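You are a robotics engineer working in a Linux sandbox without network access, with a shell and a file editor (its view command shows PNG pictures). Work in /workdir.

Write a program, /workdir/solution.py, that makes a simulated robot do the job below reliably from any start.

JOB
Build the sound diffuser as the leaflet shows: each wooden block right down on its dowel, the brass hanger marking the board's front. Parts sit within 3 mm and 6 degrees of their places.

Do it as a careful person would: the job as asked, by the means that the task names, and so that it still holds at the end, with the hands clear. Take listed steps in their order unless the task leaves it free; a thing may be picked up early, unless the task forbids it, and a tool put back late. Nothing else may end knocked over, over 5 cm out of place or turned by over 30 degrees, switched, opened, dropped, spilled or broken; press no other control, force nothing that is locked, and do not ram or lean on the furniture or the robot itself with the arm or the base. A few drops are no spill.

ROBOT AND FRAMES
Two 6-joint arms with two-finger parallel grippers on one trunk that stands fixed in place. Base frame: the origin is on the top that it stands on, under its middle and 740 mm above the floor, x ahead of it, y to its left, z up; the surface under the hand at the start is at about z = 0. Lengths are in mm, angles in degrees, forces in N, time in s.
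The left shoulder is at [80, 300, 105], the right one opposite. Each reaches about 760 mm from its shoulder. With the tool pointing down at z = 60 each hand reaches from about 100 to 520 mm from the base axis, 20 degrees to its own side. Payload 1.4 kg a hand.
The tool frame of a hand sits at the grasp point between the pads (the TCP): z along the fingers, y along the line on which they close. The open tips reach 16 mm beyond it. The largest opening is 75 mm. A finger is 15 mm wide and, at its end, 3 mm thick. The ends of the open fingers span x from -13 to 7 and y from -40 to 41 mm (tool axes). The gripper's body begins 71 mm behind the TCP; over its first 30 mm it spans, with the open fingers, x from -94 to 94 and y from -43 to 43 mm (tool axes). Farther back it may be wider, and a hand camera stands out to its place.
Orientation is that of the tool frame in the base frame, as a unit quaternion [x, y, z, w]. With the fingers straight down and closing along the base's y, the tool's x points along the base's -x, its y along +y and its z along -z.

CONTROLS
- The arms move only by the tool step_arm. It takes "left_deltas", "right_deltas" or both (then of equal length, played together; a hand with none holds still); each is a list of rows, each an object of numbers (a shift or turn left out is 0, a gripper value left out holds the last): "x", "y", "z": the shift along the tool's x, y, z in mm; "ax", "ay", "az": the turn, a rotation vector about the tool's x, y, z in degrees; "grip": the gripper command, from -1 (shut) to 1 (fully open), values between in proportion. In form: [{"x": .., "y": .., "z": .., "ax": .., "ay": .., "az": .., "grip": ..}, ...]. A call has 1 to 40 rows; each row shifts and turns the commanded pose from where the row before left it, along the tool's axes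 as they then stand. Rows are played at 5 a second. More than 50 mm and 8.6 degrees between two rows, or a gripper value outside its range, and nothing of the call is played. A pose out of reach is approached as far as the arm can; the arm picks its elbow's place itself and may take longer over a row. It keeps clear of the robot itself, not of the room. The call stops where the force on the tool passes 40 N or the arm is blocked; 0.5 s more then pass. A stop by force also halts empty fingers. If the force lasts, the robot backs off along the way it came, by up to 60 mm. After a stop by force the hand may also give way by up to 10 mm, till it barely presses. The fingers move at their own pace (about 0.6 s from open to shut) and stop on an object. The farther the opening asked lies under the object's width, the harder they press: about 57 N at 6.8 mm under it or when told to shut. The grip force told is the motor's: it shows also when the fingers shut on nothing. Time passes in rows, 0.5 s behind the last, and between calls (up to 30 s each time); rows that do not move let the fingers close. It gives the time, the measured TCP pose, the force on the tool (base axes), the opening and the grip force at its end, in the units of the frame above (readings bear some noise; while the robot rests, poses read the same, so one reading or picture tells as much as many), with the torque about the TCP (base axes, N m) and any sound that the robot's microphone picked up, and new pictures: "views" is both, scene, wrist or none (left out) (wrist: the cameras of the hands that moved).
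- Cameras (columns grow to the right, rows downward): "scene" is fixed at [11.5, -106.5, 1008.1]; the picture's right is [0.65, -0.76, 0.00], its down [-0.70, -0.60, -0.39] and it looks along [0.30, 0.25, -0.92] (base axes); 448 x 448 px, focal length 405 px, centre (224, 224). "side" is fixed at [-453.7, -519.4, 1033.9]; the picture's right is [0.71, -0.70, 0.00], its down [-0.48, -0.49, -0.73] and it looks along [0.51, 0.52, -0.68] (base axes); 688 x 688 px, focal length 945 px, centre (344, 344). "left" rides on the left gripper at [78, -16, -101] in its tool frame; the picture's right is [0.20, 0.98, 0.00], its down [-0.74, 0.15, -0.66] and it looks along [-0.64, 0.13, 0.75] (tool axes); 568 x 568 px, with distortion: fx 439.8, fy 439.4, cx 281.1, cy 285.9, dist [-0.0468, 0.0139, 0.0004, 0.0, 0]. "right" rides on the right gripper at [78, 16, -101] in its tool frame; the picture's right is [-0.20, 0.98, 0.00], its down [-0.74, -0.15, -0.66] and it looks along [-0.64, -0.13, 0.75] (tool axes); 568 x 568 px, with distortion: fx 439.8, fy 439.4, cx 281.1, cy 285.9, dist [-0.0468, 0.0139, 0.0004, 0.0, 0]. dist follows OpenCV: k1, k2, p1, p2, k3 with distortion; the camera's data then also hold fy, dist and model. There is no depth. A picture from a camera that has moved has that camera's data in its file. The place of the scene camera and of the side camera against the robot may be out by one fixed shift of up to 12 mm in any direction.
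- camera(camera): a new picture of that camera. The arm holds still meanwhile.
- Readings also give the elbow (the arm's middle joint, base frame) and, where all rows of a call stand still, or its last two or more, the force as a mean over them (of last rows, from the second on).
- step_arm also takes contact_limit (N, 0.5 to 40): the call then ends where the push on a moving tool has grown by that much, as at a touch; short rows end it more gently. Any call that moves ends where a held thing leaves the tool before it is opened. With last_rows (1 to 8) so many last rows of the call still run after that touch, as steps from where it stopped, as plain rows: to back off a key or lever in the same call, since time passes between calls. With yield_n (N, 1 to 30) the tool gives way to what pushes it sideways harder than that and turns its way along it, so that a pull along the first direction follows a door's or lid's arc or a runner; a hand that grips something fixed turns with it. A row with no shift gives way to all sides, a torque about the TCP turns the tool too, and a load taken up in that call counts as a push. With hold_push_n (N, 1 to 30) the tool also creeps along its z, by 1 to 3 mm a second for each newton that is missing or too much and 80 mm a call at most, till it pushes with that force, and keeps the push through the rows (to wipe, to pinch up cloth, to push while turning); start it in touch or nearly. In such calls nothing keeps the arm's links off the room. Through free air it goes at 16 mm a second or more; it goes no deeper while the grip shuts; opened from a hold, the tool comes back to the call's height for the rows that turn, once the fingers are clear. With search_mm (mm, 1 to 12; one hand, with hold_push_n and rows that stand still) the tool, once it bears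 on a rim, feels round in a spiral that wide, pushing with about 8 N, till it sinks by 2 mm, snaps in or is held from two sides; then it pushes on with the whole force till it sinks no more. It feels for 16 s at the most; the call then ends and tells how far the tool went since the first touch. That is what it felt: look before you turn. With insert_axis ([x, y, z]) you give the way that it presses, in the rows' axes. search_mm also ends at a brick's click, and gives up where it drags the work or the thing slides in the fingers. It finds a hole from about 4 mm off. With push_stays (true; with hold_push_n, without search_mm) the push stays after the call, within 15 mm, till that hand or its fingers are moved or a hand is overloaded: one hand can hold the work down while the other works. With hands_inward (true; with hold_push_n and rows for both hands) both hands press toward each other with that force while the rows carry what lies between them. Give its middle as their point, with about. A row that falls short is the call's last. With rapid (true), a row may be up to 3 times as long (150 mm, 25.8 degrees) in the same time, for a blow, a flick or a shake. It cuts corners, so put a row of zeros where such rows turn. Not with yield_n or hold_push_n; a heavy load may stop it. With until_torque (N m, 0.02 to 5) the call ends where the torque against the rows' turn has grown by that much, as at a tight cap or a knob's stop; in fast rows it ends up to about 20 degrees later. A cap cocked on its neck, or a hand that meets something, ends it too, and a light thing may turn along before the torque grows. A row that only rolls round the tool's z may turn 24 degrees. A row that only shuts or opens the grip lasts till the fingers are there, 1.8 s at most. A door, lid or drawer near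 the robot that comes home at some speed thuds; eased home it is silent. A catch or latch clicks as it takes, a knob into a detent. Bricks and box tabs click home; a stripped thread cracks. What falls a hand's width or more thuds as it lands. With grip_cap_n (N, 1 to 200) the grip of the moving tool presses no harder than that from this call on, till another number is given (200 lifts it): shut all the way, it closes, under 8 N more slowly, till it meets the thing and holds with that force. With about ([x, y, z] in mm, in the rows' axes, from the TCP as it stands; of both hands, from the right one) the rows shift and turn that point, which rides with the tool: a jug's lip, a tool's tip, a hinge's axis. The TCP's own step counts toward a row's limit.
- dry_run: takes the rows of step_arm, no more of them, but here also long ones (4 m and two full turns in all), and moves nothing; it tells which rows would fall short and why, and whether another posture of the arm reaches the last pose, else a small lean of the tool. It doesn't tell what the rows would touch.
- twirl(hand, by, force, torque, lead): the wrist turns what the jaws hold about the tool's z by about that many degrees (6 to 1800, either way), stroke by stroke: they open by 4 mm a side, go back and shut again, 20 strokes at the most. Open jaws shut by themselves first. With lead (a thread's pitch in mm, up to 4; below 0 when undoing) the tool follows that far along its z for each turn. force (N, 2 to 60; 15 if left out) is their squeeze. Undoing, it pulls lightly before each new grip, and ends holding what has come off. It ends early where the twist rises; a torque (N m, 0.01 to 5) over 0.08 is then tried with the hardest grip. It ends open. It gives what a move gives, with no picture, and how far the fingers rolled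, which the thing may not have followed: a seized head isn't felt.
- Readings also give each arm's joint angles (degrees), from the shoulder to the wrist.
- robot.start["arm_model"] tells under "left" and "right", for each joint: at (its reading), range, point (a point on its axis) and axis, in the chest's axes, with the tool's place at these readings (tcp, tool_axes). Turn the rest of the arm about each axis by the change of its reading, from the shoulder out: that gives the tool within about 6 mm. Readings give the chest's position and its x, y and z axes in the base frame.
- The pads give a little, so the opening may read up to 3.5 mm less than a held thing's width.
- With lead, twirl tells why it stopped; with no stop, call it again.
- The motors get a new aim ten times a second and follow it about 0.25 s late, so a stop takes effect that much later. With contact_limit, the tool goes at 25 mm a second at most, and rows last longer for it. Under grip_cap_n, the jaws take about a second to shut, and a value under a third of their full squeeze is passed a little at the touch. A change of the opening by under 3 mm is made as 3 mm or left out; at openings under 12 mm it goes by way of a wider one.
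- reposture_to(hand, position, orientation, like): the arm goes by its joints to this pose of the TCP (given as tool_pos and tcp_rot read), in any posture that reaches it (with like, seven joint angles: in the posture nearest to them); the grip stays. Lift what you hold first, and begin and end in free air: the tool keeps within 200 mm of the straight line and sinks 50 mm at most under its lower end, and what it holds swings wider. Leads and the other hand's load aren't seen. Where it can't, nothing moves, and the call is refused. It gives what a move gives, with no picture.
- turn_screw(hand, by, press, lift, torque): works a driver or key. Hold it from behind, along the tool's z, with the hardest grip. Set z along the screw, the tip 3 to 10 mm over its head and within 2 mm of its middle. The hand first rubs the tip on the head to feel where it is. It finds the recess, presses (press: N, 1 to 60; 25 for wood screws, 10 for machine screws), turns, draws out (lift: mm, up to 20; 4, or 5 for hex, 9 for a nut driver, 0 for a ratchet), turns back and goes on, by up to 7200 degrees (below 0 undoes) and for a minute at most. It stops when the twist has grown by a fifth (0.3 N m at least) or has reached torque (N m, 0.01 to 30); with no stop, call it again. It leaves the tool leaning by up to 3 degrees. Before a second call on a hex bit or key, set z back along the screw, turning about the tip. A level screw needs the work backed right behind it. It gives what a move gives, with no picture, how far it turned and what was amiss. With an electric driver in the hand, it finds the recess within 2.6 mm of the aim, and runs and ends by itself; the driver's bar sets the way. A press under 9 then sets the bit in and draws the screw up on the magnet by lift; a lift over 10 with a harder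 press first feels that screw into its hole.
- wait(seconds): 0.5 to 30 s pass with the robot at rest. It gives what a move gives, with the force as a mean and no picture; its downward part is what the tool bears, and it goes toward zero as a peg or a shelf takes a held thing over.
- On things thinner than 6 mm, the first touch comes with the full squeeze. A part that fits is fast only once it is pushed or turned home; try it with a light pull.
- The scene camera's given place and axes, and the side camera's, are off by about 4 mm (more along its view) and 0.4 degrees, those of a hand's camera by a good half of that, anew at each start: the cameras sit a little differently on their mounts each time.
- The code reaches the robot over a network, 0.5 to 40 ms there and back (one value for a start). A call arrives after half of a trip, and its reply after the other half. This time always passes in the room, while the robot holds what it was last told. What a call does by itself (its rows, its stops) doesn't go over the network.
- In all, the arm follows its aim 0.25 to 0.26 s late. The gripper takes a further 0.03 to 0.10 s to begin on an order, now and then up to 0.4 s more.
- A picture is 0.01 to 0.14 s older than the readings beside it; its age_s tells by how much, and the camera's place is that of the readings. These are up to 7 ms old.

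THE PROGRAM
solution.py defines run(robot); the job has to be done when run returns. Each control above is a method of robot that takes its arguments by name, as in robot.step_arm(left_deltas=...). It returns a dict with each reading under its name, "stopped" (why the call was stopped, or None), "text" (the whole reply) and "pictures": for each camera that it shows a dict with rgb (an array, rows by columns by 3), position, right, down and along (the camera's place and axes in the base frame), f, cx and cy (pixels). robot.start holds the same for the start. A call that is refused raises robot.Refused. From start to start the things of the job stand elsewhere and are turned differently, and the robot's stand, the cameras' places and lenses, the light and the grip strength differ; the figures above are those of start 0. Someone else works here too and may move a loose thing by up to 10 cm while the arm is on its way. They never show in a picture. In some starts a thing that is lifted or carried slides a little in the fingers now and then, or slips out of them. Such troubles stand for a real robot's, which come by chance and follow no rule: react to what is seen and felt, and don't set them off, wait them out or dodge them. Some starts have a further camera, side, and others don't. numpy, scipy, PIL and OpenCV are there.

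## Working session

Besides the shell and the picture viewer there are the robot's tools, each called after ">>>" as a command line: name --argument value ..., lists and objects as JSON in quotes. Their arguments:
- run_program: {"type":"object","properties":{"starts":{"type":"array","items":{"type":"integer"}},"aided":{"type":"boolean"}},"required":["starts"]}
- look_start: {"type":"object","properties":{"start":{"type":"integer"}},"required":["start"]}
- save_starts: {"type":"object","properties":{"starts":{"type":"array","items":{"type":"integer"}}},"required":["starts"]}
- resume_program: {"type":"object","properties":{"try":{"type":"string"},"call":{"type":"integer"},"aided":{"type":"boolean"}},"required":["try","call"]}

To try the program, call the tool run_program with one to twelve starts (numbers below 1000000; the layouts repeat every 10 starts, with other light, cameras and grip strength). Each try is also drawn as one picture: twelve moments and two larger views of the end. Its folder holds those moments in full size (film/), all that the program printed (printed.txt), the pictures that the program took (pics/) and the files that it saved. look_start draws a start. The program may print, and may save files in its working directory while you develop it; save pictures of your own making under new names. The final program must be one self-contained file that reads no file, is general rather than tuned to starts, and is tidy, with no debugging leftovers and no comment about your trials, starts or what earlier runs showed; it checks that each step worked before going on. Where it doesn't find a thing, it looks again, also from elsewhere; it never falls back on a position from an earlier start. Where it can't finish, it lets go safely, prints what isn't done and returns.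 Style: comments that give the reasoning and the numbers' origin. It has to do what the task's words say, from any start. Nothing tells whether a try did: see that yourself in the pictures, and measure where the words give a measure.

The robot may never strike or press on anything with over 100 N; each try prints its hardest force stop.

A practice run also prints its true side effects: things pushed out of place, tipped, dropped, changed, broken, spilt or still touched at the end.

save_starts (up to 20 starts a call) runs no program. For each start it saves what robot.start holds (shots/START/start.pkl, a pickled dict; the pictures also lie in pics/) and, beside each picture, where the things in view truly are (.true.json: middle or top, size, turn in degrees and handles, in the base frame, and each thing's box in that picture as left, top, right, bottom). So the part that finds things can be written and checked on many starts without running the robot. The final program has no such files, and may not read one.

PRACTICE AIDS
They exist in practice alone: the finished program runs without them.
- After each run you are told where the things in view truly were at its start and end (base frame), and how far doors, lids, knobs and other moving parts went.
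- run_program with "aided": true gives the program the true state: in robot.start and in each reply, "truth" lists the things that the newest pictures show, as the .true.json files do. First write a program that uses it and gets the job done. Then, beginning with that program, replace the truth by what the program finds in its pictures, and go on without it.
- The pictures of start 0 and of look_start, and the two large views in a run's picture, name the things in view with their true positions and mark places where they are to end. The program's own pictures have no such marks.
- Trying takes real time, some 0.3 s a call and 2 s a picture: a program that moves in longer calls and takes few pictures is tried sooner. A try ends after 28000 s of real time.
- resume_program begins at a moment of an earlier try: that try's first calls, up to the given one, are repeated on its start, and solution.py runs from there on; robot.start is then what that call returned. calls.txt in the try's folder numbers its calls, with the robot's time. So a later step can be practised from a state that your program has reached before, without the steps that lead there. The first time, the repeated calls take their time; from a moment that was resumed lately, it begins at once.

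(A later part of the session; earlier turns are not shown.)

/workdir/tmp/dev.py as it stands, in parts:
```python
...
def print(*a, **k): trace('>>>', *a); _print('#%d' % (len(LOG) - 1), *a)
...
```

```bash
cd /workdir/runs && awk '/DROP/{p=1} p' 011_start4/trace.txt | head -120 | cut -c1-190
```

```text
DROP table white [210.6 -45.1  54.6]
  #31 t78.3 l n1 [211.6 -41.8  70.3] F [ 0.  -1.4 -0.2] w 54.5   
>>> Looking again: dropped for practice: table white
  #33 t85.9 l n27 [286.7 402.6 153.3] F [-2.7 -0.8 -2.4] w 54.5   
  #34 check _698/0.77 d81/0.92 d81/0.88 d81/0.87 u96/0.89 u96/0.91 u96/0.87 u87/0.90 i66/0.74 i66/0.71 i66/0.83 a111/0.86 a111/0.84 a111/0.81 [-0.2  0.   0.1]
LOOKOUT [ 209.2 -114.2   13. ] 1 ('left', array([193.2, -54.4, 155.3]), -75)
  #35 t98.5 l n21 [196.  -55.7 161. ] F [ 0.2  0.9 -0.3] w 75.0   
  #36 look 266 0.88 fits 1 jump [-0.6  0.4  0.   0.   0.  -0. ]
     hole True [ 208.5 -116.5   26. ] [-0. -0. 10.]
  #36 search 0.9s ['white[ 208. -116.   13.] ax[  0.   0. -10.] hk'] all
MOVE white[223. 210.  13.] left lean 8 lift 36 ease 13 10 (2, 2) cpu 1.2
  #37 t105.2 l n19 [225.5 205.7  64.7] F [-0.5 -0.1  1.4] w 50.0   
  #38 look 331 0.81 fits 1 jump [ 0.3 -0.6  1.  -0.1 -0.  -0.1]
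     anchor white[222. 211.  13.] 66 0.73 [-0.7  0.3  0.  -0.  -0.  -0.6]
  #39 check _643/0.76 d81/0.91 d81/0.84 d81/0.86 u30/0.94 u1/0.00 u0/0.00 u82/0.90 i0/0.00 i0/0.00 i0/0.00 a111/0.86 a111/0.83 a111/0.88 i66/0.79 [-0.2 -0.   0.1]
  #40 t106.8 l n2 [222.1 207.8  50.5] F [0.  0.2 1. ] w 50.0   
  #41 t108.3 l n2 [221.7 207.6  28.3] F [-1.1  0.4  2.3] w 50.0 {'contact_limit': 18.0}  
  #42 t109.2 l n1 [221.9 207.6  28. ] F [0.5 1.5 0.9] w 34.2   
  #43 t112.2 l n12 [336.8  74.1  74. ] F [ 2.6 -1.9  2.1] w 34.2   
  #44 look 427 0.83 fits 1 jump [-0.7 -0.2 -0.9 -0.   0.1 -0. ] load 31 0.84 [-2.7  0.1 13.6  0.1  9.2  0.2]
  #45 t113.5 l n1 [334.3  71.5  62.6] F [ 0.2 -0.2  3. ] w 34.2   
  #46 t114.5 l n1 [334.4  71.   61.3] F [ 6.  -4.3  1. ] w 34.2   
  #47 t115.2 l n1 [335.5  71.4  63.4] F [ 0.  -0.2 -1. ] w 34.2   
  #48 t116.3 l n3 [335.7  71.6  56.9] F [-0.4  0.4  0.1] w 34.2   
  #49 t117.3 l n2 [335.2  71.   51.5] F [0.3 0.2 2.2] w 34.2   
     press (8, 14) True [-0.2 -0.5  4.1 -0.   0.1  0.3] [-0.4 -0.7 -7.8 -0.2 -0.4 -0.1]
  #50 t118.3 l n2 [336.2  72.4  46.4] F [ 3.1 -4.8  6.3] w 34.2   
     press (5, 12, 20) True [-0.4 -0.7  5.3 -0.2 -0.4 -0.1] [ 0.6  0.7  0.2 -0.3 -0.3  0. ]
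  #51 t119.7 l n1 [335.4  72.3  46.9] F [0.3 0.7 0. ] w 46.2   
  #52 t120.8 l n3 [336.7  72.7  64.2] F [-0.5 -0.1 -1.7] w 46.2   
  #53 look 492 0.81 fits 1 jump [-0.1 -0.5 -0.4  0.1  0.1 -0. ]
     anchor white(2, 2) ax[-0.2 -0.  10. ] stray hk 52 0.87 [-0.1  0.5 -0.   0.1 -1.   0.4]
MOVE white[277. 221.  13.] left lean 8 lift 36 ease 13 10 (1, 0) cpu 0.8
  #54 t126.8 l n21 [282.7 224.4  70.8] F [ 0.2 -0.4  1.3] w 50.2   
  #55 look 546 0.82 fits 1 jump [ 0.2  0.1  1.2  0.1 -0.2  0. ]
     anchor white[277. 221.  13.] 52 0.86 [ 0.5  0.1  0.   0.  -0.  -0.2]
  #56 check _663/0.77 d81/0.90 d81/0.89 d81/0.86 u0/0.00 u0/0.00 u0/0.00 u6/0.58 i0/0.00 i6/0.29 a111/0.84 a111/0.80 a111/0.85 i66/0.80 [-0.5 -0.1  0.1]
  #57 t128.4 l n2 [282.7 222.1  49.8] F [-0.4 -0.1  0.6] w 50.2   
  #58 t129.8 l n2 [282.2 222.6  26. ] F [-0.1  0.   0.4] w 50.2 {'contact_limit': 18.0}  
  #59 t131.3 l n1 [282.5 222.   25.1] F [ 0.5 -0.7 -0.4] w 34.6   
  #60 t133.9 l n10 [378.4 150.6  72.6] F [ 3.8 -1.7  1.7] w 34.6   
  #61 look 463 0.86 fits 1 jump [-0.2  0.8 -0.8  0.2  0.1  0.1] load 31 0.97 [-2.1  0.  11.4 -0.3  9.2 -0.2]
  #62 t135.2 l n1 [377.5 148.6  59.3] F [-2.3  0.8  0.8] w 34.6   
  #63 t136.1 l n2 [377.4 149.2  50.5] F [ 3.5 -2.   0.5] w 34.6   
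     press (8, 14) True [-0.1 -0.   3.3  0.5 -0.1  0. ] [-0.2  0.7 -5.6  0.  -0.4  0.1]
  #64 t137.3 l n3 [377.3 148.5  42.8] F [ 0.2 -1.6  6.8] w 34.6   
     press (5, 12, 20) True [-0.2  0.7  7.5  0.  -0.4  0.1] [-0.3  0.  -0.1  0.  -0.   0.1]
  #65 t138.2 l n1 [376.6 148.2  35.6] F [ 0.9 -0.6  1.3] w 45.4   
  #66 t139.3 l n3 [377.9 147.8  70.4] F [ 0.2 -0.5 -0.9] w 45.4   
  #67 look 603 0.87 fits 1 jump [ 0.3 -0.4 -0.4  0.  -0.1 -0. ]
     anchor white(1, 0) ax[ 0.  -0.2 10. ] stray hk 44 0.96 [ 0.1 -0.4 -0.2  1.   0.1  0.1]
MOVE white[232. 305.  13.] left lean 16 lift 36 ease 12 9 (3, 1) cpu 0.4
  #68 t143.0 l n12 [237.9 310.6  69.8] F [ 0.1 -1.   1. ] w 50.5   
  #69 look 560 0.69 fits 1 jump [ 0.1  0.2  0.9 -0.1 -0.  -0. ] LOST white[232. 305.  13.]
  #69 search 0.9s ['white[261. 252.  13.]'] all
     anchor white[232. 305.  13.] 52 0.03 [0. 0. 0. 0. 0. 0.]
>>> Looking again: the white block is not where it was
  #70 t149.5 l n23 [287.3 402.3 153.8] F [2.6 0.6 1.2] w 50.5   
  #71 check _779/0.79 d81/0.90 d81/0.87 d81/0.86 u96/0.90 u96/0.91 u96/0.88 u86/0.89 a111/0.87 a111/0.83 a111/0.81 i66/0.83 i66/0.17 [-0.4 -0.1 -0.1] LOST white[261. 252.  13.]
LOOKOUT [274.1 230.3  13. ] 1 ('right', array([249.5, 138.5, 155.3]), 75)
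  #72 t159.9 r n22 [258.4 136.9 161. ] F [-1.4 -3.9 -1.4] w 75.0   
  #73 look 316 0.75 fits 1 jump [ 3.3 -0.3 -0.9 -0.2 -0.2 -0. ]
  #73 search 10.5s ['white[272. 230.  13.]'] all
MOVE white[272. 230.  13.] left lean 8 lift 36 ease 13 9 (3, 1) cpu 0.6
  #74 t176.3 r n22 [ 290.6 -400.2  156. ] F [ 1.8 -0.4 -0.1] w 75.0   
  #75 t182.1 l n26 [278.1 233.5  64.4] F [ 0.  -0.6  1.1] w 50.5   
  #76 look 502 0.79 fits 1 jump [-0.2  0.4  0.3 -0.1  0.1  0.1]
     anchor white[273. 230.  13.] 66 0.76 [ 0.5 -0.1  0.  -0.  -0.   0.2]
  #77 check _728/0.78 d81/0.91 d81/0.88 d81/0.86 u0/0.00 u0/0.00 u0/0.00 u30/0.93 a111/0.85 a111/0.79 a111/0.85 i66/0.82 i0/0.00 [-0.  -0.1  0. ]
  #78 t183.8 l n2 [279.  230.4  48.5] F [-0.3  0.4  1.4] w 50.5   
  #79 t185.2 l n2 [278.7 231.   26.9] F [-0.2  0.2 -0.4] w 50.5 {'contact_limit': 18.0}  
  #80 t186.6 l n1 [278.4 230.3  26.6] F [-0.5  0.6  0.3] w 34.6   
  #81 t192.0 l n24 [299.  108.9  88.5] F [ 0.9 -0.7  2.2] w 34.6   
  #82 look 491 0.84 fits 1 jump [ 0.1  0.1 -0.1  0.1  0.  -0. ] load 33 0.89 [-1.5  0.2 12.7 -0.3  8.9 -0.2]
  #83 t193.3 l n1 [298.1 109.4  75.4] F [ 0.3 -0.8  0.4] w 34.6   
  #84 t194.5 l n3 [299.4 108.7  64. ] F [0.5 1.2 0.2] w 34.6   
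     press (8, 14) True [-0.3  0.9  4.1  0.1  0.3 -0.2] [ 1.1  0.3 -7.3  0.1 -0.3  0.2]
  #85 t195.2 l n1 [300.  108.   62.4] F [-0.9  0.5  1. ] w 34.6   
  #86 look 414 0.80 fits 1 jump [ 0.  -0.1  0.  -0.1  0.   0. ] load 33 0.93 [-1.4  0.1 12.5 -0.3  8.9 -0.2]
  #87 t196.9 l n3 [299.6 106.6  50.5] F [ 0.2 -0.8  1.2] w 34.6   
     press (8, 14) True [ 0.1  0.6  4.2 -0.1 -0.2  0.4] [-0.3 -0.6 -7.7 -0.  -0.3 -0.1]
  #88 t197.9 l n2 [299.7 106.5  45.1] F [ 1.  -0.4  6.7] w 34.6   
     press (5, 12, 20) True [-0.3 -0.6  5.4 -0.  -0.3 -0.1] [-0.2 -0.6  0.1  0.3  0.3 -0.1]
  #89 t199.2 l n1 [300.1 107.1  45.8] F [ 1.2 -0.6  1.1] w 45.4   
  #90 t200.3 l n3 [299.9 106.4  66.7] F [-0.2 -0.2 -1.5] w 45.4   
  #91 look 564 0.83 fits 1 jump [-0.  -0.2 -0.5  0.   0.  -0. ]
     anchor white(3, 1) ax[-0.1 -0.  10. ] stray hk 44 0.90 [-0.2 -0.4  0.3  0.1 -0.7 -0.3]
MOVE white[ 208. -116.   13.] ax[  0.   0. -10.] hk left lean -150 lift 41 ease 7 10 (array([200. , 100. ,  20.9]), np.float64(-0.0)) cpu 13.1
  #92 t217.0 l n13 [ 196.8 -120.    74.6] F [-0.2 -0.7  1.7] w 50.5   
  #93 look 558 0.77 fits 1 jump [-0.   0.1 -0.5  0.1 -0.   0. ]
     hole True [ 208.8 -115.9   26.1] [-0. -0. 10.]
     anchor white[ 209. -116.   13.] ax[  0.   0. -10.] hk 52 0.81 [ 0.3  0.6  0.1  0.  -0.  -0.4]
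  #94 check _820/0.78 d71/0.92 d6/0.58 d0/0.00 u96/0.89 u96/0.91 u96/0.90 u87/0.88 a111/0.88 a111/0.87 a111/0.80 i0/0.00 [-0.1  0.2  0.1]
  #95 t218.9 l n2 [ 198.1 -120.6   54.2] F [ 1.6 -6.7  0.6] w 50.5   
  #96 t220.5 l n2 [ 198.  -121.1   27.9] F [-0.4 -1.5  1.5] w 50.5 {'contact_limit': 18.0}  
  #97 t221.9 l n1 [ 198.9 -121.    26.3] F [ 0.8 -0.1  1.4] w 34.2   
  #98 t229.6 l n35 [194.9  91.4  50.2] F [ 1.1 -0.6  1.3] w 34.2   
  #99 look 168 0.80 fits 1 jump [-0.5 -1.7  0.1 -0.2  0.1  0. ] load 29 0.93 [  -4.3    0.1   11.4   -0.1 -150.    -0.1]
  #100 t230.8 l n1 [195.7  93.1  35.3] F [-1.1  0.3  1.8] w 34.2   
  #101 t231.8 l n2 [197.1  94.2  31.2] F [0.3 0.1 2.4] w 34.2   
     press (4, 12) True [-0.5 -0.2  4.3  0.3  0.4  0.1] [ 0.9  0.9  0.2  0.5 -0.4 -0.3]
  #102 t232.7 l n1 [197.2  94.7  29.9] F [-0.3  0.2  1. ] w 46.2   
  #103 t233.8 l n3 [197.2  95.   58. ] F [ 0.  -0.3 -0.4] w 46.2   
  #104 look 237 0.77 fits 1 jump [-0.1 -0.2 -0.4  0.   0.1 -0.1]
  #104 search 2.8s ['white[194.  94.  18.] ax[7.1 7.  0. ]'] all
     anchor white[196.  96.  18.] ax[ 7.1  7.  -0.1] hk 28 0.43 [0. 0. 0. 0. 0. 0.]
>>> Looking again: the white block is not where it was
  #105 t244.6 l n35 [285.5 404.4 154.9] F [1.7 0.6 0. ] w 46.2   
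  #106 check _820/0.78 d81/0.93 d81/0.85 d81/0.86 u96/0.89 u96/0.91 u96/0.88 u87/0.89 a111/0.86 a111/0.85 a111/0.80 i52/0.86 [-0.  -0.1  0.3]
LOOKOUT [202.8 102.7  17.5] 2 ('right', array([159.7,  -7.3, 124. ]), 75)
  #107 t251.2 r n21 [159.6  -5.  133.2] F [0.7 1.9 0.3] w 75.0   
  #108 look 568 0.77 fits 1 jump [-1.1  1.7  3.9  0.3  0.1 -0.1]
     hole True [184.6  84.4  17.5] [-7.1 -7.1 -0. ]
     anchor white[194.  94.  17.] ax[7.1 7.1 0. ] hk 66 0.81 [ 0.3  0.1 -0.   0.  -0.   0.2]
MOVE white[194.  94.  17.] ax[7.1 7.1 0. ] hk left lean -60 lift 44 ease 14 6 (array([160. , 180. ,  18.2]), np.float64(1.0)) cpu 8.3
  #109 t264.6 r n21 [ 288.4 -397.5  153.7] F [-1.   0.6 -0.8] w 75.0   
  #110 t272.1 l n34 [205.5  93.2  77.4] F [ 0.6 -0.7  1.3] w 50.2   
  #111 look 99 0.85 fits 1 jump [ 0.5  1.1  0.3  0.1 -0.1  0. ]
     hole False [202.8 102.   17.4] [7.1 7.  0. ]
     anchor white[193.  93.  17.] ax[7.1 7.  0. ] hk 52 0.81 [-0.3 -0.7 -0.1  0.   0.  -0.5]
```

```bash
cd /workdir/runs && awk '/#111 look/{p=1} p' 011_start4/trace.txt | head -100 | grep -v check | cut -c1-170
```

```text
  #111 look 99 0.85 fits 1 jump [ 0.5  1.1  0.3  0.1 -0.1  0. ]
     hole False [202.8 102.   17.4] [7.1 7.  0. ]
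     anchor white[193.  93.  17.] ax[7.1 7.  0. ] hk 52 0.81 [-0.3 -0.7 -0.1  0.   0.  -0.5]
  #113 t273.7 l n2 [202.3  90.8  61.9] F [-2.6  0.2 -0.4] w 50.2   
  #114 t275.4 l n3 [200.5  91.1  32.4] F [ 1.5 -1.   1.7] w 50.2 {'contact_limit': 18.0}  
  #115 t276.8 l n1 [200.2  90.7  32.3] F [2.  0.3 0.3] w 34.4   
  #116 t282.0 l n24 [148.5 176.1  75.8] F [0.6 1.1 1. ] w 34.4   ['left hand out of reach, approached as far as the arm can']
  #117 look 55 0.75 fits 1 jump [-0.1 -1.3  0.3 -0.2 -0.   0. ] load 29 0.97 [  0.2  -0.   12.6  -0.1 -59.3  -0.3]
  #118 t283.2 l n3 [148.5 176.2  75.8] F [-0.1  0.7  1.7] w 34.4   ['left hand out of reach, approached as far as the arm can']
  #119 t284.0 l n3 [148.5 176.2  75.8] F [-0.6  0.3  0.1] w 34.4   ['left hand out of reach, approached as far as the arm can']
  #120 t284.9 l n9 [148.6 176.2  75.7] F [0.1 0.4 1.3] w 34.4   ['left hand out of reach, approached as far as the arm can']
  #121 t285.7 l n2 [148.6 176.3  75.7] F [-0.5  0.1  0.6] w 34.4   ['left hand out of reach, approached as far as the arm can']
  #122 t287.0 l n4 [149.3 177.3 131.5] F [-1.2 -0.4 -2. ] w 34.4   
     press (4, 12) False [-0.4 -1.4 48.4 -0.5  0.   0.1] [ -0.8  -1.4 104.   -0.5  -0.3   0.3]
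  #123 t287.9 l n1 [149.3 177.  131.7] F [-0.4  0.7 -1. ] w 46.4   ['heard']
  #124 t289.5 l n6 [149.  175.6  77. ] F [-2.2 -1.1  0.9] w 46.4   ['left hand out of reach, approached as far as the arm can']
  #125 look 98 0.54 fits 5 jump [-0.1  0.5 -0.2  0.1  0.  -0. ] LOST white[154. 178.  13.]
  #125 search 2.3s [] LACKING
     anchor white[154. 178.  13.] 32 0.02 [0. 0. 0. 0. 0. 0.]
>>> Looking again: the white block is not where it was
  #126 t303.6 l n40 [281.7 356.2 156.4] F [-0.6 -1.4  0.2] w 46.4   
  #127 t305.1 l n5 [285.5 403.5 155.5] F [-3.5 -1.7 -2.3] w 46.4   
LOOKOUT [253.6 361.   17.5] 1 ('left', array([209.8, 317.2, 155.3]), 45)
  #129 t310.6 l n5 [222.3 318.8 156.5] F [0.4 1.2 0.9] w 75.0   
  #130 look 152 0.85 fits 1 jump [ 0.   0.1  0.4 -0.  -0.   0. ]
  #130 search 7.3s [] LACKING
LOOKOUT [343.2 367.3  17.5] 1 ('left', array([283.3, 351.3, 155.3]), 15)
  #131 t320.7 l n7 [284.5 353.1 153.9] F [-1.3 -1.1 -0.5] w 75.0   
  #132 look 197 0.88 fits 1 jump [-0.1 -0.3 -0.3 -0.1  0.  -0. ]
  #132 search 8.7s [] LACKING
LOOKOUT [407.  403.3  17.5] 1 ('left', array([347.1, 387.2, 155.3]), 15)
  #133 t331.4 l n3 [357.4 389.4 157.5] F [-3.1 -1.2 -2.1] w 75.0   
  #134 look 78 0.85 fits 1 jump [ 0.   0.1 -0.2  0.   0.   0. ]
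  #134 search 19.1s [] LACKING
LOOKOUT [ 430. -230.    0.] 1 ('right', array([ 370.1, -246. ,  155.3]), 15)
  #135 t352.5 l n3 [290.7 405.  153.7] F [3.  2.  1.2] w 75.0   
  #136 t354.6 r n8 [ 371.5 -244.3  157.5] F [-3.2 -0.5 -2.1] w 75.0   
  #137 look 111 0.80 fits 1 jump [-0.1 -0.   1.6  0.  -0.2  0. ]
  #137 search 7.3s [] LACKING
LOOKOUT [430. -90.   0.] 1 ('right', array([ 376.3, -121. ,  155.3]), 30)
  #138 t364.5 r n5 [ 381.7 -119.8  152.7] F [-1.6 -1.6 -1.6] w 75.0   
  #139 look 430 0.83 fits 1 jump [-0.2  0.2  0.5  0.2 -0.  -0. ]
  #139 search 2.4s [] LACKING
LOOKOUT [430.  50.   0.] 1 ('left', array([446. , 109.9, 155.3]), -107)
  #140 t370.9 r n12 [ 285.  -399.7  157.1] F [ 0.   0.5 -2.3] w 75.0   
  #141 t376.9 l n27 [452.2 110.2 162.2] F [ 2.7 -1.1  0.4] w 75.0   
  #142 look 441 0.87 fits 1 jump [-0.6  1.2 -0.8  0.1  0.  -0. ]
  #142 search 23.4s [] LACKING
LOOKOUT [430. 190.   0.] 1 ('left', array([338.2, 214.6, 155.3]), -15)
  #143 t405.4 l n18 [344.6 209.7 155.7] F [ 2.7 -1.4  2.2] w 75.0   
  #144 look 525 0.85 fits 1 jump [ 0.1 -0.9  0.7 -0.1 -0.  -0. ]
  #144 search 14.0s [] LACKING
LOOKOUT [430. 330.   0.] 1 ('left', array([368. , 330. , 155.3]), 0)
  #145 t421.9 l n5 [375.8 334.5 157.6] F [-2.2 -1.9 -2.7] w 75.0   
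  #146 look 249 0.83 fits 1 jump [ 0.4  0.1 -0.  -0.   0.   0.1]
  #146 search 21.9s [] LACKING
LOOKOUT [ 290. -230.    0.] 1 ('left', array([ 242.5, -147.7,  155.3]), -60)
  #147 t449.2 l n19 [ 244.3 -151.8  163.1] F [-3.2  8.1 -3.6] w 75.0   
  #148 look 114 0.91 fits 1 jump [-0.   0.2 -0.3  0.1 -0.   0. ]
  #148 search 2.8s [] LACKING
LOOKOUT [290. -90.   0.] 1 ('left', array([246.2, -46.2, 155.4]), -45)
  #149 t454.7 l n5 [248.4 -53.  155.7] F [-2.8  4.9 -2.4] w 75.0   
  #150 look 523 0.85 fits 1 jump [-0.6 -0.7  0.4 -0.1 -0.1 -0.2]
  #150 search 2.2s [] LACKING
LOOKOUT [290.  50.   0.] 1 ('left', array([222.8, 117.2, 155.4]), -45)
  #151 t460.0 l n7 [226.4 116.9 161.6] F [ 1.6 -3.4  2.7] w 75.0   
  #152 look 744 0.79 fits 1 jump [ 0.3  0.9  0.3  0.1 -0.1  0.2]
  #152 search 12.0s [] LACKING
LOOKOUT [290. 190.   0.] 1 ('left', array([236.3, 221. , 155.4]), -30)
  #153 t474.6 l n5 [242.6 219.7 158.1] F [ 1.2 -1.3  1.5] w 75.0   
  #154 look 794 0.81 fits 1 jump [ 0.2 -0.3  0.2 -0.1  0.1  0.1]
  #154 search 6.3s [] LACKING
LOOKOUT [290. 330.   0.] 1 ('left', array([236.3, 299. , 155.4]), 30)
  #155 t485.1 l n12 [244.6 299.  156. ] F [-2.8  0.7 -2.1] w 75.0   
  #156 look 157 0.89 fits 1 jump [ 0.2  0.1 -0.  -0.  -0.  -0. ]
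  #156 search 7.8s [] LACKING
LOOKOUT [ 150. -230.    0.] 1 ('left', array([ 174.6, -138.2,  155.4]), -105)
  #157 t499.6 l n27 [ 174.5 -140.1  163.1] F [-1.4  4.  -2.1] w 75.0   
  #158 look 11 0.87 fits 1 jump [ 0.1  0.1 -0.5  0.   0.   0. ]
  #158 search 20.8s [] LACKING
LOOKOUT [150. -90.   0.] 1 ('right', array([ 106.2, -133.8,  155.4]), 45)
  #159 t527.3 l n26 [296.7 399.5 151.2] F [ 1.1 -0.8  0.8] w 75.0   
  #160 t530.7 r n14 [ 110.9 -131.7  156.6] F [ 2.7  0.6 -2.6] w 75.0   
  #161 look 778 0.76 fits 1 jump [-0.1  0.7  0.8  0.2  0.   0.1]
  #161 search 2.3s [] LACKING
LOOKOUT [150.  50.   0.] 1 ('right', array([134. ,  -9.9, 155.4]), 75)
  #162 t535.9 r n6 [137.7 -12.1 156.1] F [-0.5 -4.3 -2.5] w 75.0   
  #163 look 416 0.80 fits 1 jump [ 0.9 -1.   0.1 -0.1 -0.1 -0.1]
  #163 search 2.3s [] LACKING
LOOKOUT [150. 190.   0.] 1 ('right', array([150. , 128. , 155.4]), 91)
  #164 t540.7 r n5 [152.2 126.8 163. ] F [-0.1 -3.   0.7] w 75.0   
  #165 look 69 0.84 fits 1 jump [-0.9  0.6 -0.3 -0.   0.1  0.1]
  #165 search 7.6s ['white[ 86. 364. 136.] ax[-1.1  9.6  2.4] stray'] all
LOOKOUT [ 85.  376.7 139.4] 2 None
LOOKOUT [ 85.  376.7 139.4] 2 None
>>> Looking again: no white block can be taken to its place
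  #166 t559.4 r n26 [ 285.5 -395.3  151.9] F [0.3 0.  1.9] w 75.0   
```

View /workdir/runs/011_start4/film.png

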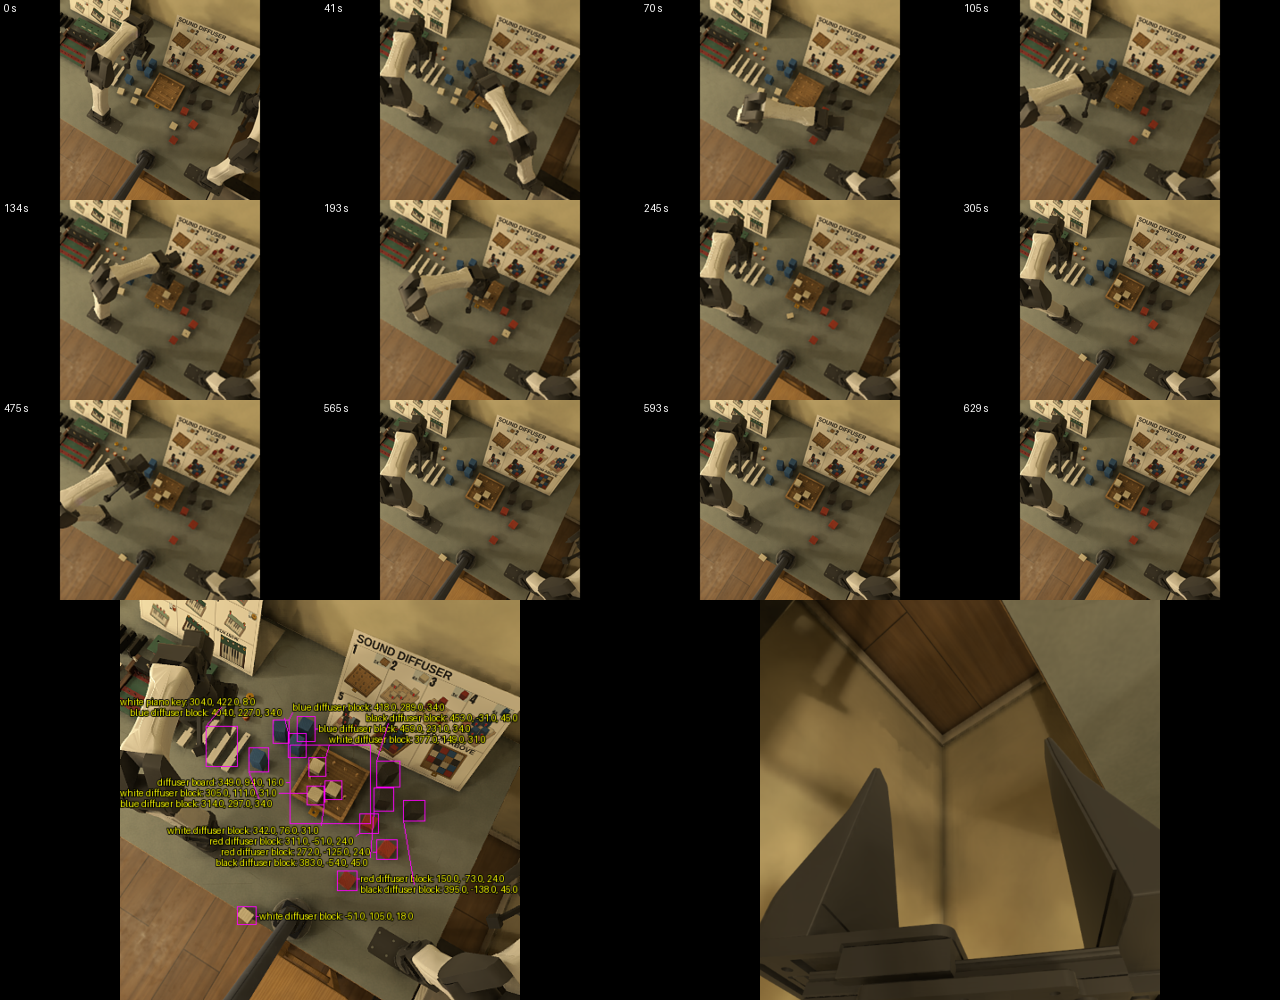

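```bash
cd /workdir/runs && python3 - <<'E'
import pickle
L=pickle.load(open('011_start4/log.pkl','rb'))
print(L[116][2]['text']);print({k:v for k,v in L[116][2].items() if k not in('text','truth') and not k.startswith(('right','chest'))});print(L[123][2]['heard'])
E
grep -h "out of reach\|\['" 011_start*/trace.txt | grep -v search | sed 's/.* w //' | sed 's/^[0-9.]* *//' | sort | uniq -c; grep -c "out of reach" 011_start*/trace.txt 009_start*/trace.txt
```

```text
time: 282.0
left_tool_pos: [148.5, 176.1, 75.8]
left_tcp_rot: [0.948, -0.005, 0.318, 0.009]
left_contact_force: [0.6, 1.1, 1.0]
left_moment: [0.03, 0.02, 0.0]
left_gripper_width: 34.4
left_finger_force: 53.8
left_joint angles: [111.3, -23.9, 0.0, 149.3, 68.8, 124.7, -64.8]
left_elbow: [92.0, 380.9, 346.1]
left hand out of reach, approached as far as the arm can: row 23 (row 23: the arm would meet the robot's body; short by 20.0 mm and 0.0 degrees)
right_tool_pos: [288.7, -397.8, 154.0]
right_tcp_rot: [0.252, 0.966, -0.006, 0.049]
right_contact_force: [0.5, 0.5, -0.9]
right_moment: [0.03, -0.04, -0.05]
right_gripper_width: 75.0
right_finger_force: 0.1
right_joint angles: [-24.2, -0.4, 0.0, 97.7, 77.1, 89.8, 5.1]
right_elbow: [77.0, -307.1, 369.0]
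left joints allow a turn about the tool's z of: [0.0, 0.0]
chest position: [0.0, -0.0, 104.8]
chest axes: [[1.0, 0.0, 0.0], [0.0, 1.0, 0.0], [0.0, 0.0, 1.0]]
{'stopped': None, 'time': 282.0, 'left_tool_pos': [148.5, 176.1, 75.8], 'left_tcp_rot': [0.948, -0.005, 0.318, 0.009], 'left_contact_force': [0.6, 1.1, 1.0], 'left_moment': [0.03, 0.02, 0.0], 'left_gripper_width': 34.4, 'left_finger_force': 53.8, 'left_joint angles': [111.3, -23.9, 0.0, 149.3, 68.8, 124.7, -64.8], 'left_elbow': [92.0, 380.9, 346.1], 'left hand out of reach, approached as far as the arm can': "row 23 (row 23: the arm would meet the robot's body; short by 20.0 mm and 0.0 degrees)", "left joints allow a turn about the tool's z of": [0.0, 0.0]}
thud
      1 ['heard']
     43 ['left hand out of reach, approached as far as the arm can']
      9 {'contact_limit': 18.0}  ['left hand out of reach, approached as far as the arm can']
011_start0/trace.txt:1
011_start1/trace.txt:0
011_start2/trace.txt:0
011_start3/trace.txt:0
011_start4/trace.txt:6
011_start5/trace.txt:0
011_start6/trace.txt:45
011_start7/trace.txt:0
011_start8/trace.txt:0
011_start9/trace.txt:0
009_start10/trace.txt:0
009_start11/trace.txt:0
009_start15/trace.txt:5
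009_start22/trace.txt:0
009_start23/trace.txt:0
009_start24/trace.txt:0
009_start27/trace.txt:16
009_start29/trace.txt:0
009_start30/trace.txt:127
009_start5/trace.txt:0
009_start6/trace.txt:0
009_start8/trace.txt:0
```

```bash
cd /workdir/runs && awk '/DROP/{p=1} p' 011_start6/trace.txt | grep -v check | sed -n '1,8p;/MOVE.*ax/,+16p' | head -64 | cut -c1-170
```

```text
DROP table white [128.4 -12.4  58.5]
  #25 t57.4 r n1 [108.1  -8.9  80. ] F [0.5 0.9 0.9] w 54.4   
>>> Looking again: dropped for practice: table white
  #27 t64.1 r n23 [ 285.  -410.1  154.2] F [-1.1  0.9 -0.9] w 54.4   
LOOKOUT [140.2  54.8  17.5] 1 ('left', array([124.1, 114.7, 155.3]), -75)
  #29 t73.0 l n20 [128.3 111.8 157.5] F [ 0.   1.4 -0.5] w 75.1   
  #30 look 492 0.84 fits 1 jump [-3.1 -1.  -0.1  0.4 -0.1 -0.1]
     hole False [135.4  67.1  17.5] [-2.9  9.6  0. ]
MOVE white[140.  55.  18.] ax[-2.7  9.6  0. ] hk left lean -50 lift 45 ease 13 5 (array([160. , -60. ,  18.2]), np.float64(1.0)) cpu 4.1
  #81 t151.8 l n20 [145.4  59.3  73.6] F [0.8 0.3 3. ] w 50.3   
  #82 look 418 0.77 fits 1 jump [ 0.5  1.2 -1.1  0.2 -0.2 -0. ]
     hole False [135.8  67.1  17.6] [-2.8  9.6  0. ]
     anchor white[140.  55.  18.] ax[-2.8  9.6  0. ] hk 52 0.86 [-0.  -0.1  0.1  0.   0.   0.8]
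  #84 t153.4 l n2 [143.8  61.8  56.5] F [1.6 0.1 1.8] w 50.3   
  #85 t154.6 l n3 [141.9  59.7  41.2] F [0.8 0.7 1.6] w 50.3 {'contact_limit': 18.0}  ['left hand out of reach, approached as far as the arm can']
  #86 t155.3 l n1 [141.9  59.8  41.2] F [0.8 0.6 0.5] w 50.3   ['left hand out of reach, approached as far as the arm can']
  #87 t156.0 l n1 [141.9  59.8  41.2] F [0.7 0.7 0.1] w 50.3   ['left hand out of reach, approached as far as the arm can']
  #88 t156.8 l n1 [141.9  59.8  41.2] F [0.4 0.5 0.4] w 50.3   ['left hand out of reach, approached as far as the arm can']
  #89 t157.5 l n1 [141.9  59.8  41.1] F [0.  0.  1.2] w 50.3   ['left hand out of reach, approached as far as the arm can']
>>> Looking again: the fingers met something on the way down
  #90 t162.9 l n24 [279.8 391.4 154.1] F [ 3.5 -0.8  2.6] w 50.3   
MOVE white[140.  55.  18.] ax[-2.8  9.6  0. ] hk left lean -50 lift 45 ease 8 5 (array([160. , -60. ,  18.2]), np.float64(1.0)) cpu 4.2
  #92 t172.9 l n23 [144.8  60.4  71.8] F [-0.7  1.   1.9] w 50.3   
  #93 look 404 0.80 fits 1 jump [-0.6 -0.4 -0.2  0.1 -0.1 -0.1]
     hole False [135.9  67.1  17.6] [-2.8  9.6  0. ]
MOVE white[140.  55.  18.] ax[-2.8  9.6  0. ] hk left lean -50 lift 45 ease 3 5 (array([160. , -60. ,  18.2]), np.float64(1.0)) cpu 4.0
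  #103 t193.8 l n23 [147.2  59.6  75.3] F [1.1 0.1 1.4] w 50.3   
  #104 look 445 0.78 fits 1 jump [ 0.6  0.4 -0.  -0.   0.1  0.1]
     hole False [135.8  67.1  17.6] [-2.8  9.6  0. ]
     anchor white[139.  55.  18.] ax[-2.8  9.6  0. ] hk 52 0.88 [-0.1  0.  -0.   0.   0.  -0.1]
  #106 t195.4 l n2 [142.8  60.2  57.4] F [ 0.5 -0.9  0.8] w 50.3   
  #107 t196.6 l n3 [141.5  60.3  41.4] F [ 0.3 -1.1  2.3] w 50.3 {'contact_limit': 18.0}  ['left hand out of reach, approached as far as the arm can']
  #108 t197.3 l n1 [141.5  60.4  41.4] F [-0.2  0.3  1.4] w 50.3   ['left hand out of reach, approached as far as the arm can']
  #109 t198.1 l n1 [141.5  60.4  41.4] F [1.2 0.4 0.8] w 50.3   ['left hand out of reach, approached as far as the arm can']
  #110 t198.8 l n1 [141.5  60.4  41.4] F [-0.2  0.4  0.7] w 50.3   ['left hand out of reach, approached as far as the arm can']
  #111 t199.5 l n1 [141.5  60.4  41.4] F [0.7 0.  0.7] w 50.3   ['left hand out of reach, approached as far as the arm can']
>>> Looking again: the fingers met something on the way down
  #112 t204.9 l n24 [279.4 392.2 154.5] F [-3.8 -0.8 -2.9] w 50.3   
MOVE white[139.  55.  18.] ax[-2.8  9.6  0. ] hk left lean -50 lift 45 ease -2 5 (array([160. , -60. ,  18.2]), np.float64(1.0)) cpu 4.2
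  #114 t214.9 l n23 [141.9  60.3  76.5] F [0.  0.1 3. ] w 50.3   
  #115 look 350 0.76 fits 1 jump [-0.4 -0.5  0.1 -0.  -0.  -0.1]
     hole False [135.9  67.1  17.6] [-2.9  9.6  0. ]
MOVE white[140.  55.  18.] ax[-2.9  9.6  0. ] hk left lean -50 lift 45 ease -7 5 (array([160. , -60. ,  18.2]), np.float64(1.0)) cpu 4.7
  #131 t245.1 l n10 [145.   61.1  75. ] F [0.5 0.6 1.3] w 50.0   
  #132 look 346 0.78 fits 1 jump [ 0.9  0.  -0.2  0.2 -0.1 -0.1]
     hole False [135.7  67.1  17.6] [-2.8  9.6  0. ]
     anchor white[139.  55.  18.] ax[-2.8  9.6  0. ] hk 52 0.88 [-0.2 -0.  -0.   0.   0.  -0.3]
  #134 t246.7 l n2 [142.1  61.3  57.3] F [0.6 0.4 1.1] w 50.0   
  #135 t247.9 l n3 [142.4  60.1  40.9] F [0.6 0.2 0.2] w 50.0 {'contact_limit': 18.0}  ['left hand out of reach, approached as far as the arm can']
  #136 t248.7 l n1 [142.3  60.2  40.9] F [-0.2  1.9  0.4] w 50.0   ['left hand out of reach, approached as far as the arm can']
  #137 t249.4 l n1 [142.3  60.2  40.8] F [0.4 0.2 1.5] w 50.0   ['left hand out of reach, approached as far as the arm can']
  #138 t250.1 l n1 [142.3  60.2  40.8] F [1.5 0.2 0. ] w 50.0   ['left hand out of reach, approached as far as the arm can']
  #139 t250.8 l n1 [142.3  60.2  40.8] F [0.3 1.3 0.6] w 50.0   ['left hand out of reach, approached as far as the arm can']
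>>> Looking again: the fingers met something on the way down
  #140 t256.2 l n24 [278.  392.1 154.3] F [-1.  -1.3 -1.6] w 50.0   
MOVE white[139.  55.  18.] ax[-2.8  9.6  0. ] hk left lean -50 lift 45 ease -12 5 (array([160. , -60. ,  18.2]), np.float64(1.0)) cpu 4.3
  #142 t266.3 l n23 [146.4  61.   74.9] F [0.2 0.2 0.7] w 50.0   
  #143 look 428 0.80 fits 1 jump [ 0.1  0.1 -0.2 -0.  -0.   0. ]
     hole False [135.8  67.1  17.6] [-2.8  9.6  0. ]
MOVE white[140.  55.  18.] ax[-2.8  9.6  0. ] hk left lean -50 lift 45 ease -17 5 (array([160. , -60. ,  18.2]), np.float64(1.0)) cpu 4.0
  #153 t287.4 l n23 [143.   61.8  77.4] F [-0.4  0.7  1.5] w 50.0   
  #154 look 348 0.79 fits 1 jump [-0.7 -0.2 -0.1  0.   0.1 -0.1]
     hole False [135.8  67.   17.7] [-2.9  9.6  0. ]
     anchor white[140.  55.  18.] ax[-2.9  9.6  0. ] hk 52 0.90 [ 0.  -0.1  0.   0.  -0.   0.2]
```

```bash
cd /workdir/runs && awk '/DROP board black/{p=1} p' 011_start2/trace.txt | grep -v "check\|  #[0-9]* t" | head -50 | cut -c1-170; echo; awk '/DROP board red/{p=1} p' 011_start3/trace.txt | grep -v "check\|  #[0-9]* t" | head -60 | cut -c1-170
```

```text
DROP board black [367.5  90.4 165.9]
>>> Looking again: dropped for practice: board black
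LOOKOUT [ 60.2 225.4  66. ] 1 None
LOOKOUT [ 52.5 217.4 126. ] 1 None
LOOKOUT [578.2 -98.3  44.5] 1 ('right', array([ 486.4, -122.9,  173.6]), 15)
  #348 look 0 0.00 fits 5 jump [0. 0. 0. 0. 0. 0.]
  #348 search 2.4s [] LACKING
LOOKOUT [ 430. -230.    0.] 1 ('right', array([ 370.1, -246. ,  173.6]), 15)
  #350 look 100 0.81 fits 1 jump [-0.5 -0.1 -0.1  0.1  0.1  0. ]
  #350 search 4.2s [] LACKING
LOOKOUT [430. -90.   0.] 1 ('left', array([362.8, -22.8, 173.6]), -45)
  #353 look 141 0.78 fits 1 jump [ 0.4  0.4  0.6 -0.  -0.   0.1]
  #353 search 2.1s [] LACKING
LOOKOUT [430.  50.   0.] 1 ('right', array([386.2,   6.2, 173.6]), 45)
  #356 look 388 0.78 fits 1 jump [-0.6 -0.3 -0.2  0.   0.1 -0. ]
  #356 search 5.5s [] LACKING
LOOKOUT [430. 190.   0.] 1 ('left', array([405.4, 281.8, 173.6]), -75)
  #359 look 640 0.79 fits 1 jump [-0.2  0.3 -0.2 -0.  -0.  -0. ]
  #359 search 8.8s ['black[483. 126.  17.] ax[ 0.3 10.  -0. ]'] all
LOOKOUT [484.3 170.6  17.4] 2 ('left', array([459.7, 262.4, 142.3]), -75)
  #361 look 466 0.74 fits 1 jump [-0.3 -0.3  0.  -0.   0.1 -0.1]
     hole True [484.6 170.7  17.5] [ 0.3 10.   0. ]
     anchor black[483. 126.  17.] ax[ -0.3 -10.   -0. ] hk 83 0.77 [   0.2    0.     0.  -179.9    5.6   -0. ]
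MOVE black[ 376. -156.   44.] right lean 42 lift 36 ease 15 8 (2, 1) cpu 0.7
  #364 look 481 0.79 fits 1 jump [ 0.2 -1.2  0.6  0.1 -0.2 -0.1]
     anchor black[ 377. -154.   45.] 50 0.90 [ 1.1  2.3  0.1 -0.   0.  -0.2]
  #370 look 29 0.85 fits 1 jump [ 0.3 -0.5 -1.4 -0.2  0.1  0. ] load 46 0.94 [24.5 -0.3 35.8  0.4 42.3 -0.2]
     press (8, 14) True [ 0.1 -0.7  4.1 -0.2 -0.   0. ] [ 1.2  1.1 -7.4  0.1 -0.1 -0.2]
     press (8, 14) True [-0.4 -0.5  6.4  0.3  0.1  0.1] [-0.3  1.2 -5.4  0.3  0.2  0.2]
  #378 look 59 0.74 fits 1 jump [-0.2 -0.1  0.4  0.1  0.  -0. ] load 44 0.88 [24.6 -0.3 35.7  0.5 42.4 -0.3]
     press (8, 14) True [-0.3 -0.1  6.   0.3 -0.5  0. ] [ 0.5 -0.4 -5.5 -0.  -0.1 -0.1]
     press (8, 14) True [-0.5  0.3  2.6 -0.3  0.1  0. ] [ 0.5 -0.6 -8.  -0.   0.   0.1]
     press (5, 12, 20) True [ 0.5 -0.6  5.1 -0.   0.   0.1] [-0.2  0.4 -0.  -0.   0.   0.1]
  #388 look 117 0.83 fits 1 jump [ 0.7 -0.2  0.   0.  -0.1 -0. ]
     anchor black(2, 1) ax[ 0.   0.1 10. ] stray hk 52 0.90 [ 0.1  0.3 -0.1 -0.4 -0.  -0.8]
>>> Looking again: no black block can be taken to its place
>>> Looking again: no black block can be taken to its place
>>> Looking again: no black block can be taken to its place
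>>> Looking again: no black block can be taken to its place
  #395 look 616 0.74 fits 5 jump [-0.8 -0.4  0.2  0.2 -0.3  0.1]
  #397 look 572 0.75 fits 1 jump [-0.4  0.2 -0.4 -0.2 -0.   0.1]
  #399 look 391 0.81 fits 1 jump [-1.6  1.1 -0.4 -0.1  0.2 -0. ]
>>> Looking again: no black block can be taken to its place
>>> Looking again: no black block can be taken to its place
>>> Looking again: no black block can be taken to its place
>>> Looking again: no black block can be taken to its place
  #406 look 588 0.76 fits 1 jump [ 0.8 -1.4 -0.   0.1 -0.1 -0.2]
  #408 look 582 0.75 fits 1 jump [ 0.2  0.7  0.1 -0.1  0.1  0.1]
  #410 look 392 0.79 fits 1 jump [-0.8  1.4  0.5 -0.1  0.1  0. ]
>>> Looking again: no black block can be taken to its place

DROP board red [339.1  51.5  86. ]
>>> Looking again: dropped for practice: board red
LOOKOUT [339.6  72.9  42. ] 1 ('right', array([308.6,  19.3, 155.3]), 60)
  #132 look 861 0.74 fits 1 jump [ 0.3 -0.2  1.   0.1 -0.  -0.1]
  #132 search 17.2s [] LACKING
LOOKOUT [ 430. -230.    0.] 1 ('right', array([ 370.1, -246. ,  155.3]), 15)
  #134 look 110 0.78 fits 2 jump [-1.3  0.8  0.1  0.4  0.   0.1]
  #134 search 2.1s [] LACKING
LOOKOUT [430. -90.   0.] 1 ('right', array([ 376.3, -121. ,  155.3]), 30)
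  #136 look 282 0.82 fits 1 jump [-0.   0.2  0.5  0.1  0.   0.1]
  #136 search 2.0s [] LACKING
LOOKOUT [430.  50.   0.] 1 ('right', array([386.2,   6.2, 155.3]), 45)
  #138 look 363 0.66 fits 1 jump [-0.  -0.6 -0.5 -0.2 -0.  -0.2]
  #138 search 13.0s [] LACKING
LOOKOUT [430. 190.   0.] 1 ('left', array([370.1, 174. , 155.3]), 15)
  #141 look 343 0.88 fits 1 jump [ 0.4 -0.2  0.7 -0.  -0.   0. ]
  #141 search 2.1s [] LACKING
LOOKOUT [430. 330.   0.] 1 ('left', array([405.4, 421.8, 155.3]), -79)
  #143 look 243 0.80 fits 1 jump [-0.2  0.2 -1.  -0.2  0.1 -0. ]
  #143 search 2.1s [] LACKING
LOOKOUT [ 290. -230.    0.] 1 ('right', array([ 228. , -230. ,  155.3]), 0)
  #146 look 144 0.80 fits 1 jump [ 0.   0.3  0.1  0.1 -0.   0.1]
  #146 search 2.1s [] LACKING
LOOKOUT [290. -90.   0.] 1 ('right', array([ 246.2, -133.8,  155.3]), 45)
  #148 look 728 0.81 fits 1 jump [ 0.2 -0.5 -0.1 -0.1 -0.1  0. ]
  #148 search 8.4s [] LACKING
LOOKOUT [290.  50.   0.] 1 ('right', array([259. ,  -3.7, 155.3]), 60)
  #150 look 926 0.75 fits 1 jump [ 0.3 -0.1  0.5  0.2  0.  -0. ]
  #150 search 19.6s [] LACKING
LOOKOUT [290. 190.   0.] 1 ('left', array([236.3, 221. , 155.3]), -30)
  #153 look 723 0.81 fits 1 jump [ 0.2  0.4  0.8 -0.  -0.1  0.1]
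  #153 search 2.6s [] LACKING
LOOKOUT [290. 330.   0.] 1 ('left', array([230.1, 314. , 155.3]), 15)
  #155 look 179 0.84 fits 1 jump [ 0.3 -0.9 -0.1  0.  -0.  -0.1]
  #155 search 2.3s [] LACKING
LOOKOUT [ 150. -230.    0.] 1 ('left', array([ 150. , -135. ,  155.3]), -90)
  #157 look 26 0.88 fits 1 jump [ 0.1  0.8 -0.5  0.1  0.   0.1]
  #157 search 2.2s [] LACKING
LOOKOUT [150. -90.   0.] 1 ('left', array([134. , -30.1, 155.3]), -75)
  #159 look 101 0.84 fits 1 jump [-0.1  0.2  0.2 -0.   0.  -0. ]
  #159 search 2.4s [] LACKING
LOOKOUT [150.  50.   0.] 1 ('right', array([134. ,  -9.9, 155.3]), 75)
  #162 look 516 0.75 fits 1 jump [ 0.4 -0.8  0.1  0.   0.  -0.1]
  #162 search 16.4s ['red[343.  70.  31.] ax[-9.5 -2.9  1.4] stray'] all
LOOKOUT [320.6  62.8  34.3] 2 ('left', array([412.5, 158.9, 124. ]), -122)
  #165 look 704 0.74 fits 1 jump [ 0.5  0.8 -0.3  0.1  0.  -0.1]
     hole False [332.1  94.3  35.2] [-2.2  9.8  0.1]
  #165 search 24.4s ['red[337.  71.  35.] ax[-2.2  9.8  0.1] stray hk'] all
     anchor red[343.  70.  31.] ax[-9.5 -2.9  1.4] stray 54 0.28 [0. 0. 0. 0. 0. 0.]
>>> Looking again: the red block is not where it was
MOVE black[376. -38.  44.] right lean 16 lift 56 ease 15 15 (array([160. , -40. ,  44.5]), np.float64(1.0)) cpu 4.5
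  #169 look 693 0.77 fits 1 jump [-0.3  0.3 -0.3 -0.1 -0.1  0.1]
     anchor black[376. -38.  44.] 111 0.78 [-0.1 -0.1 -0.  -0.   0.1  0.6]
DROP board black [364.   33.5 109.2]
>>> Looking again: dropped for practice: board black
LOOKOUT [315.2 -40.2  66. ] 1 ('right', array([271.3, -84. , 155.3]), 45)
  #180 look 784 0.67 fits 1 jump [-0.1 -0.2  0.4  0.1  0.  -0. ]
  #180 search 27.3s ['black[321. -29.  32.] ax[-5.3  8.1  2.6] stray'] all
LOOKOUT [297.7   7.   43.8] 2 ('left', array([253.8,  50.8, 124. ]), -45)
  #183 look 647 0.76 fits 1 jump [-0.6 -0.4  0.2 -0.1  0.   0. ]
```

```bash
cd /workdir/runs && for d in 00[6-9]* 011*; do [ -f $d/trace.txt ] && grep -q "slipped out" $d/trace.txt && echo "== $d" && awk '/^MOVE/{m=$0} {a[NR]=$0} /slipped out/{print m; print a[NR-2]; print a[NR-1]; f=1} f&&/search.*\[.[a-z]/{print; f=0}' $d/trace.txt | cut -c1-170; done
```

```text
== 009_start24
MOVE black[161. 141.  45.] left lean 16 lift 36 ease 15 13 (0, 0) cpu 3.1
  #340 t527.3 l n1 [155.7 127.1  93.1] F [0.9 0.  0.7] w 34.3   
  #341 t529.3 l n21 [156.5 129.4 194.4] F [0.2 0.3 0.1] w 0.0  stopped in row 5 (left hand): the held thing left the tool; the comman 
  #344 search 2.5s ['black[382.  50.  63.]'] all
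== 009_start30
MOVE black[ 160. -160.   45.] left lean 24 lift 46 ease 15 14 (1, 3) cpu 2.5
  #323 t505.0 l n1 [ 160.5 -151.6   86.3] F [ 0.4 -1.  -0.4] w 34.2   
  #324 t507.3 l n19 [ 189.6 -133.3  189.9] F [-0.2 -0.2 -0.1] w 0.0  stopped in row 6 (left hand): the held thing left the tool; the comman 
  #327 search 1.5s ['black[ 35. 231.  44.]'] all
== 011_start0
MOVE red[221. -81.  17.] ax[-7.   7.1 -0. ] hk right lean 50 lift 40 ease 13 15 (array([160. , 120. ,  23.5]), np.float64(1.0)) cpu 6.0
  #183 t379.2 r n1 [218.3 -69.4  35.6] F [ 0.7 -0.5  1.4] w 34.2   
  #184 t383.1 r n26 [180.3  43.3  93.7] F [0.3 1.5 0.4] w 0.0  stopped in row 17 (right hand): the held thing left the tool; the comm 
  #189 search 1.8s ['red[172.  59.  17.] ax[ 3.4  9.4 -0. ] hk'] all
== 011_start1
MOVE blue[201.   2.  17.] ax[-7.1  7.  -0. ] hk right lean 60 lift 40 ease 12 12 (array([160., -80.,  34.]), np.float64(1.0)) cpu 3.7
  #320 t699.2 r n1 [176.4   9.7  29.2] F [0.5 0.6 0.9] w 34.0   
  #321 t705.1 r n27 [163.8 -92.6  83.5] F [ 1.9 -0.5  1.5] w 0.0  stopped in row 27 (right hand): the held thing left the tool; the comm 
  #326 search 3.0s ['blue[188. -34.  17.] ax[3.8 9.3 0. ]'] all
== 011_start8
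MOVE black[160. -18.  44.] left lean 16 lift 46 ease 15 13 (0, 0) cpu 1.6
  #422 t792.0 l n1 [145.5 -29.1  84.7] F [-1.8  2.3  0.1] w 34.2   
  #423 t794.2 l n14 [182.1 -13.2 206.8] F [ 0.6 -0.5  0.6] w 0.0  stopped in row 6 (left hand): the held thing left the tool; the comman 
  #428 search 20.6s ['black[181.  51.  17.] ax[ 6.1  7.9 -0. ] hk'] all
MOVE black[161. -80.  17.] ax[-10.  -0.   0.] hk right lean -60 lift 44 ease 8 13 (array([ 280. , -120. ,   44.5]), np.float64(1.0)) cpu 5.7
  #450 t909.3 r n1 [102.2 -76.5  32.8] F [-0.6  0.   1.2] w 34.2   
  #451 t911.4 r n40 [112.  -83.1 153.2] F [-2.3 -0.2 -0.6] w 0.0  stopped in row 6 (right hand): the held thing left the tool; the comma 
  #456 search 12.1s ['black[135. -82.  18.] ax[10.  0.  0.]'] all
```

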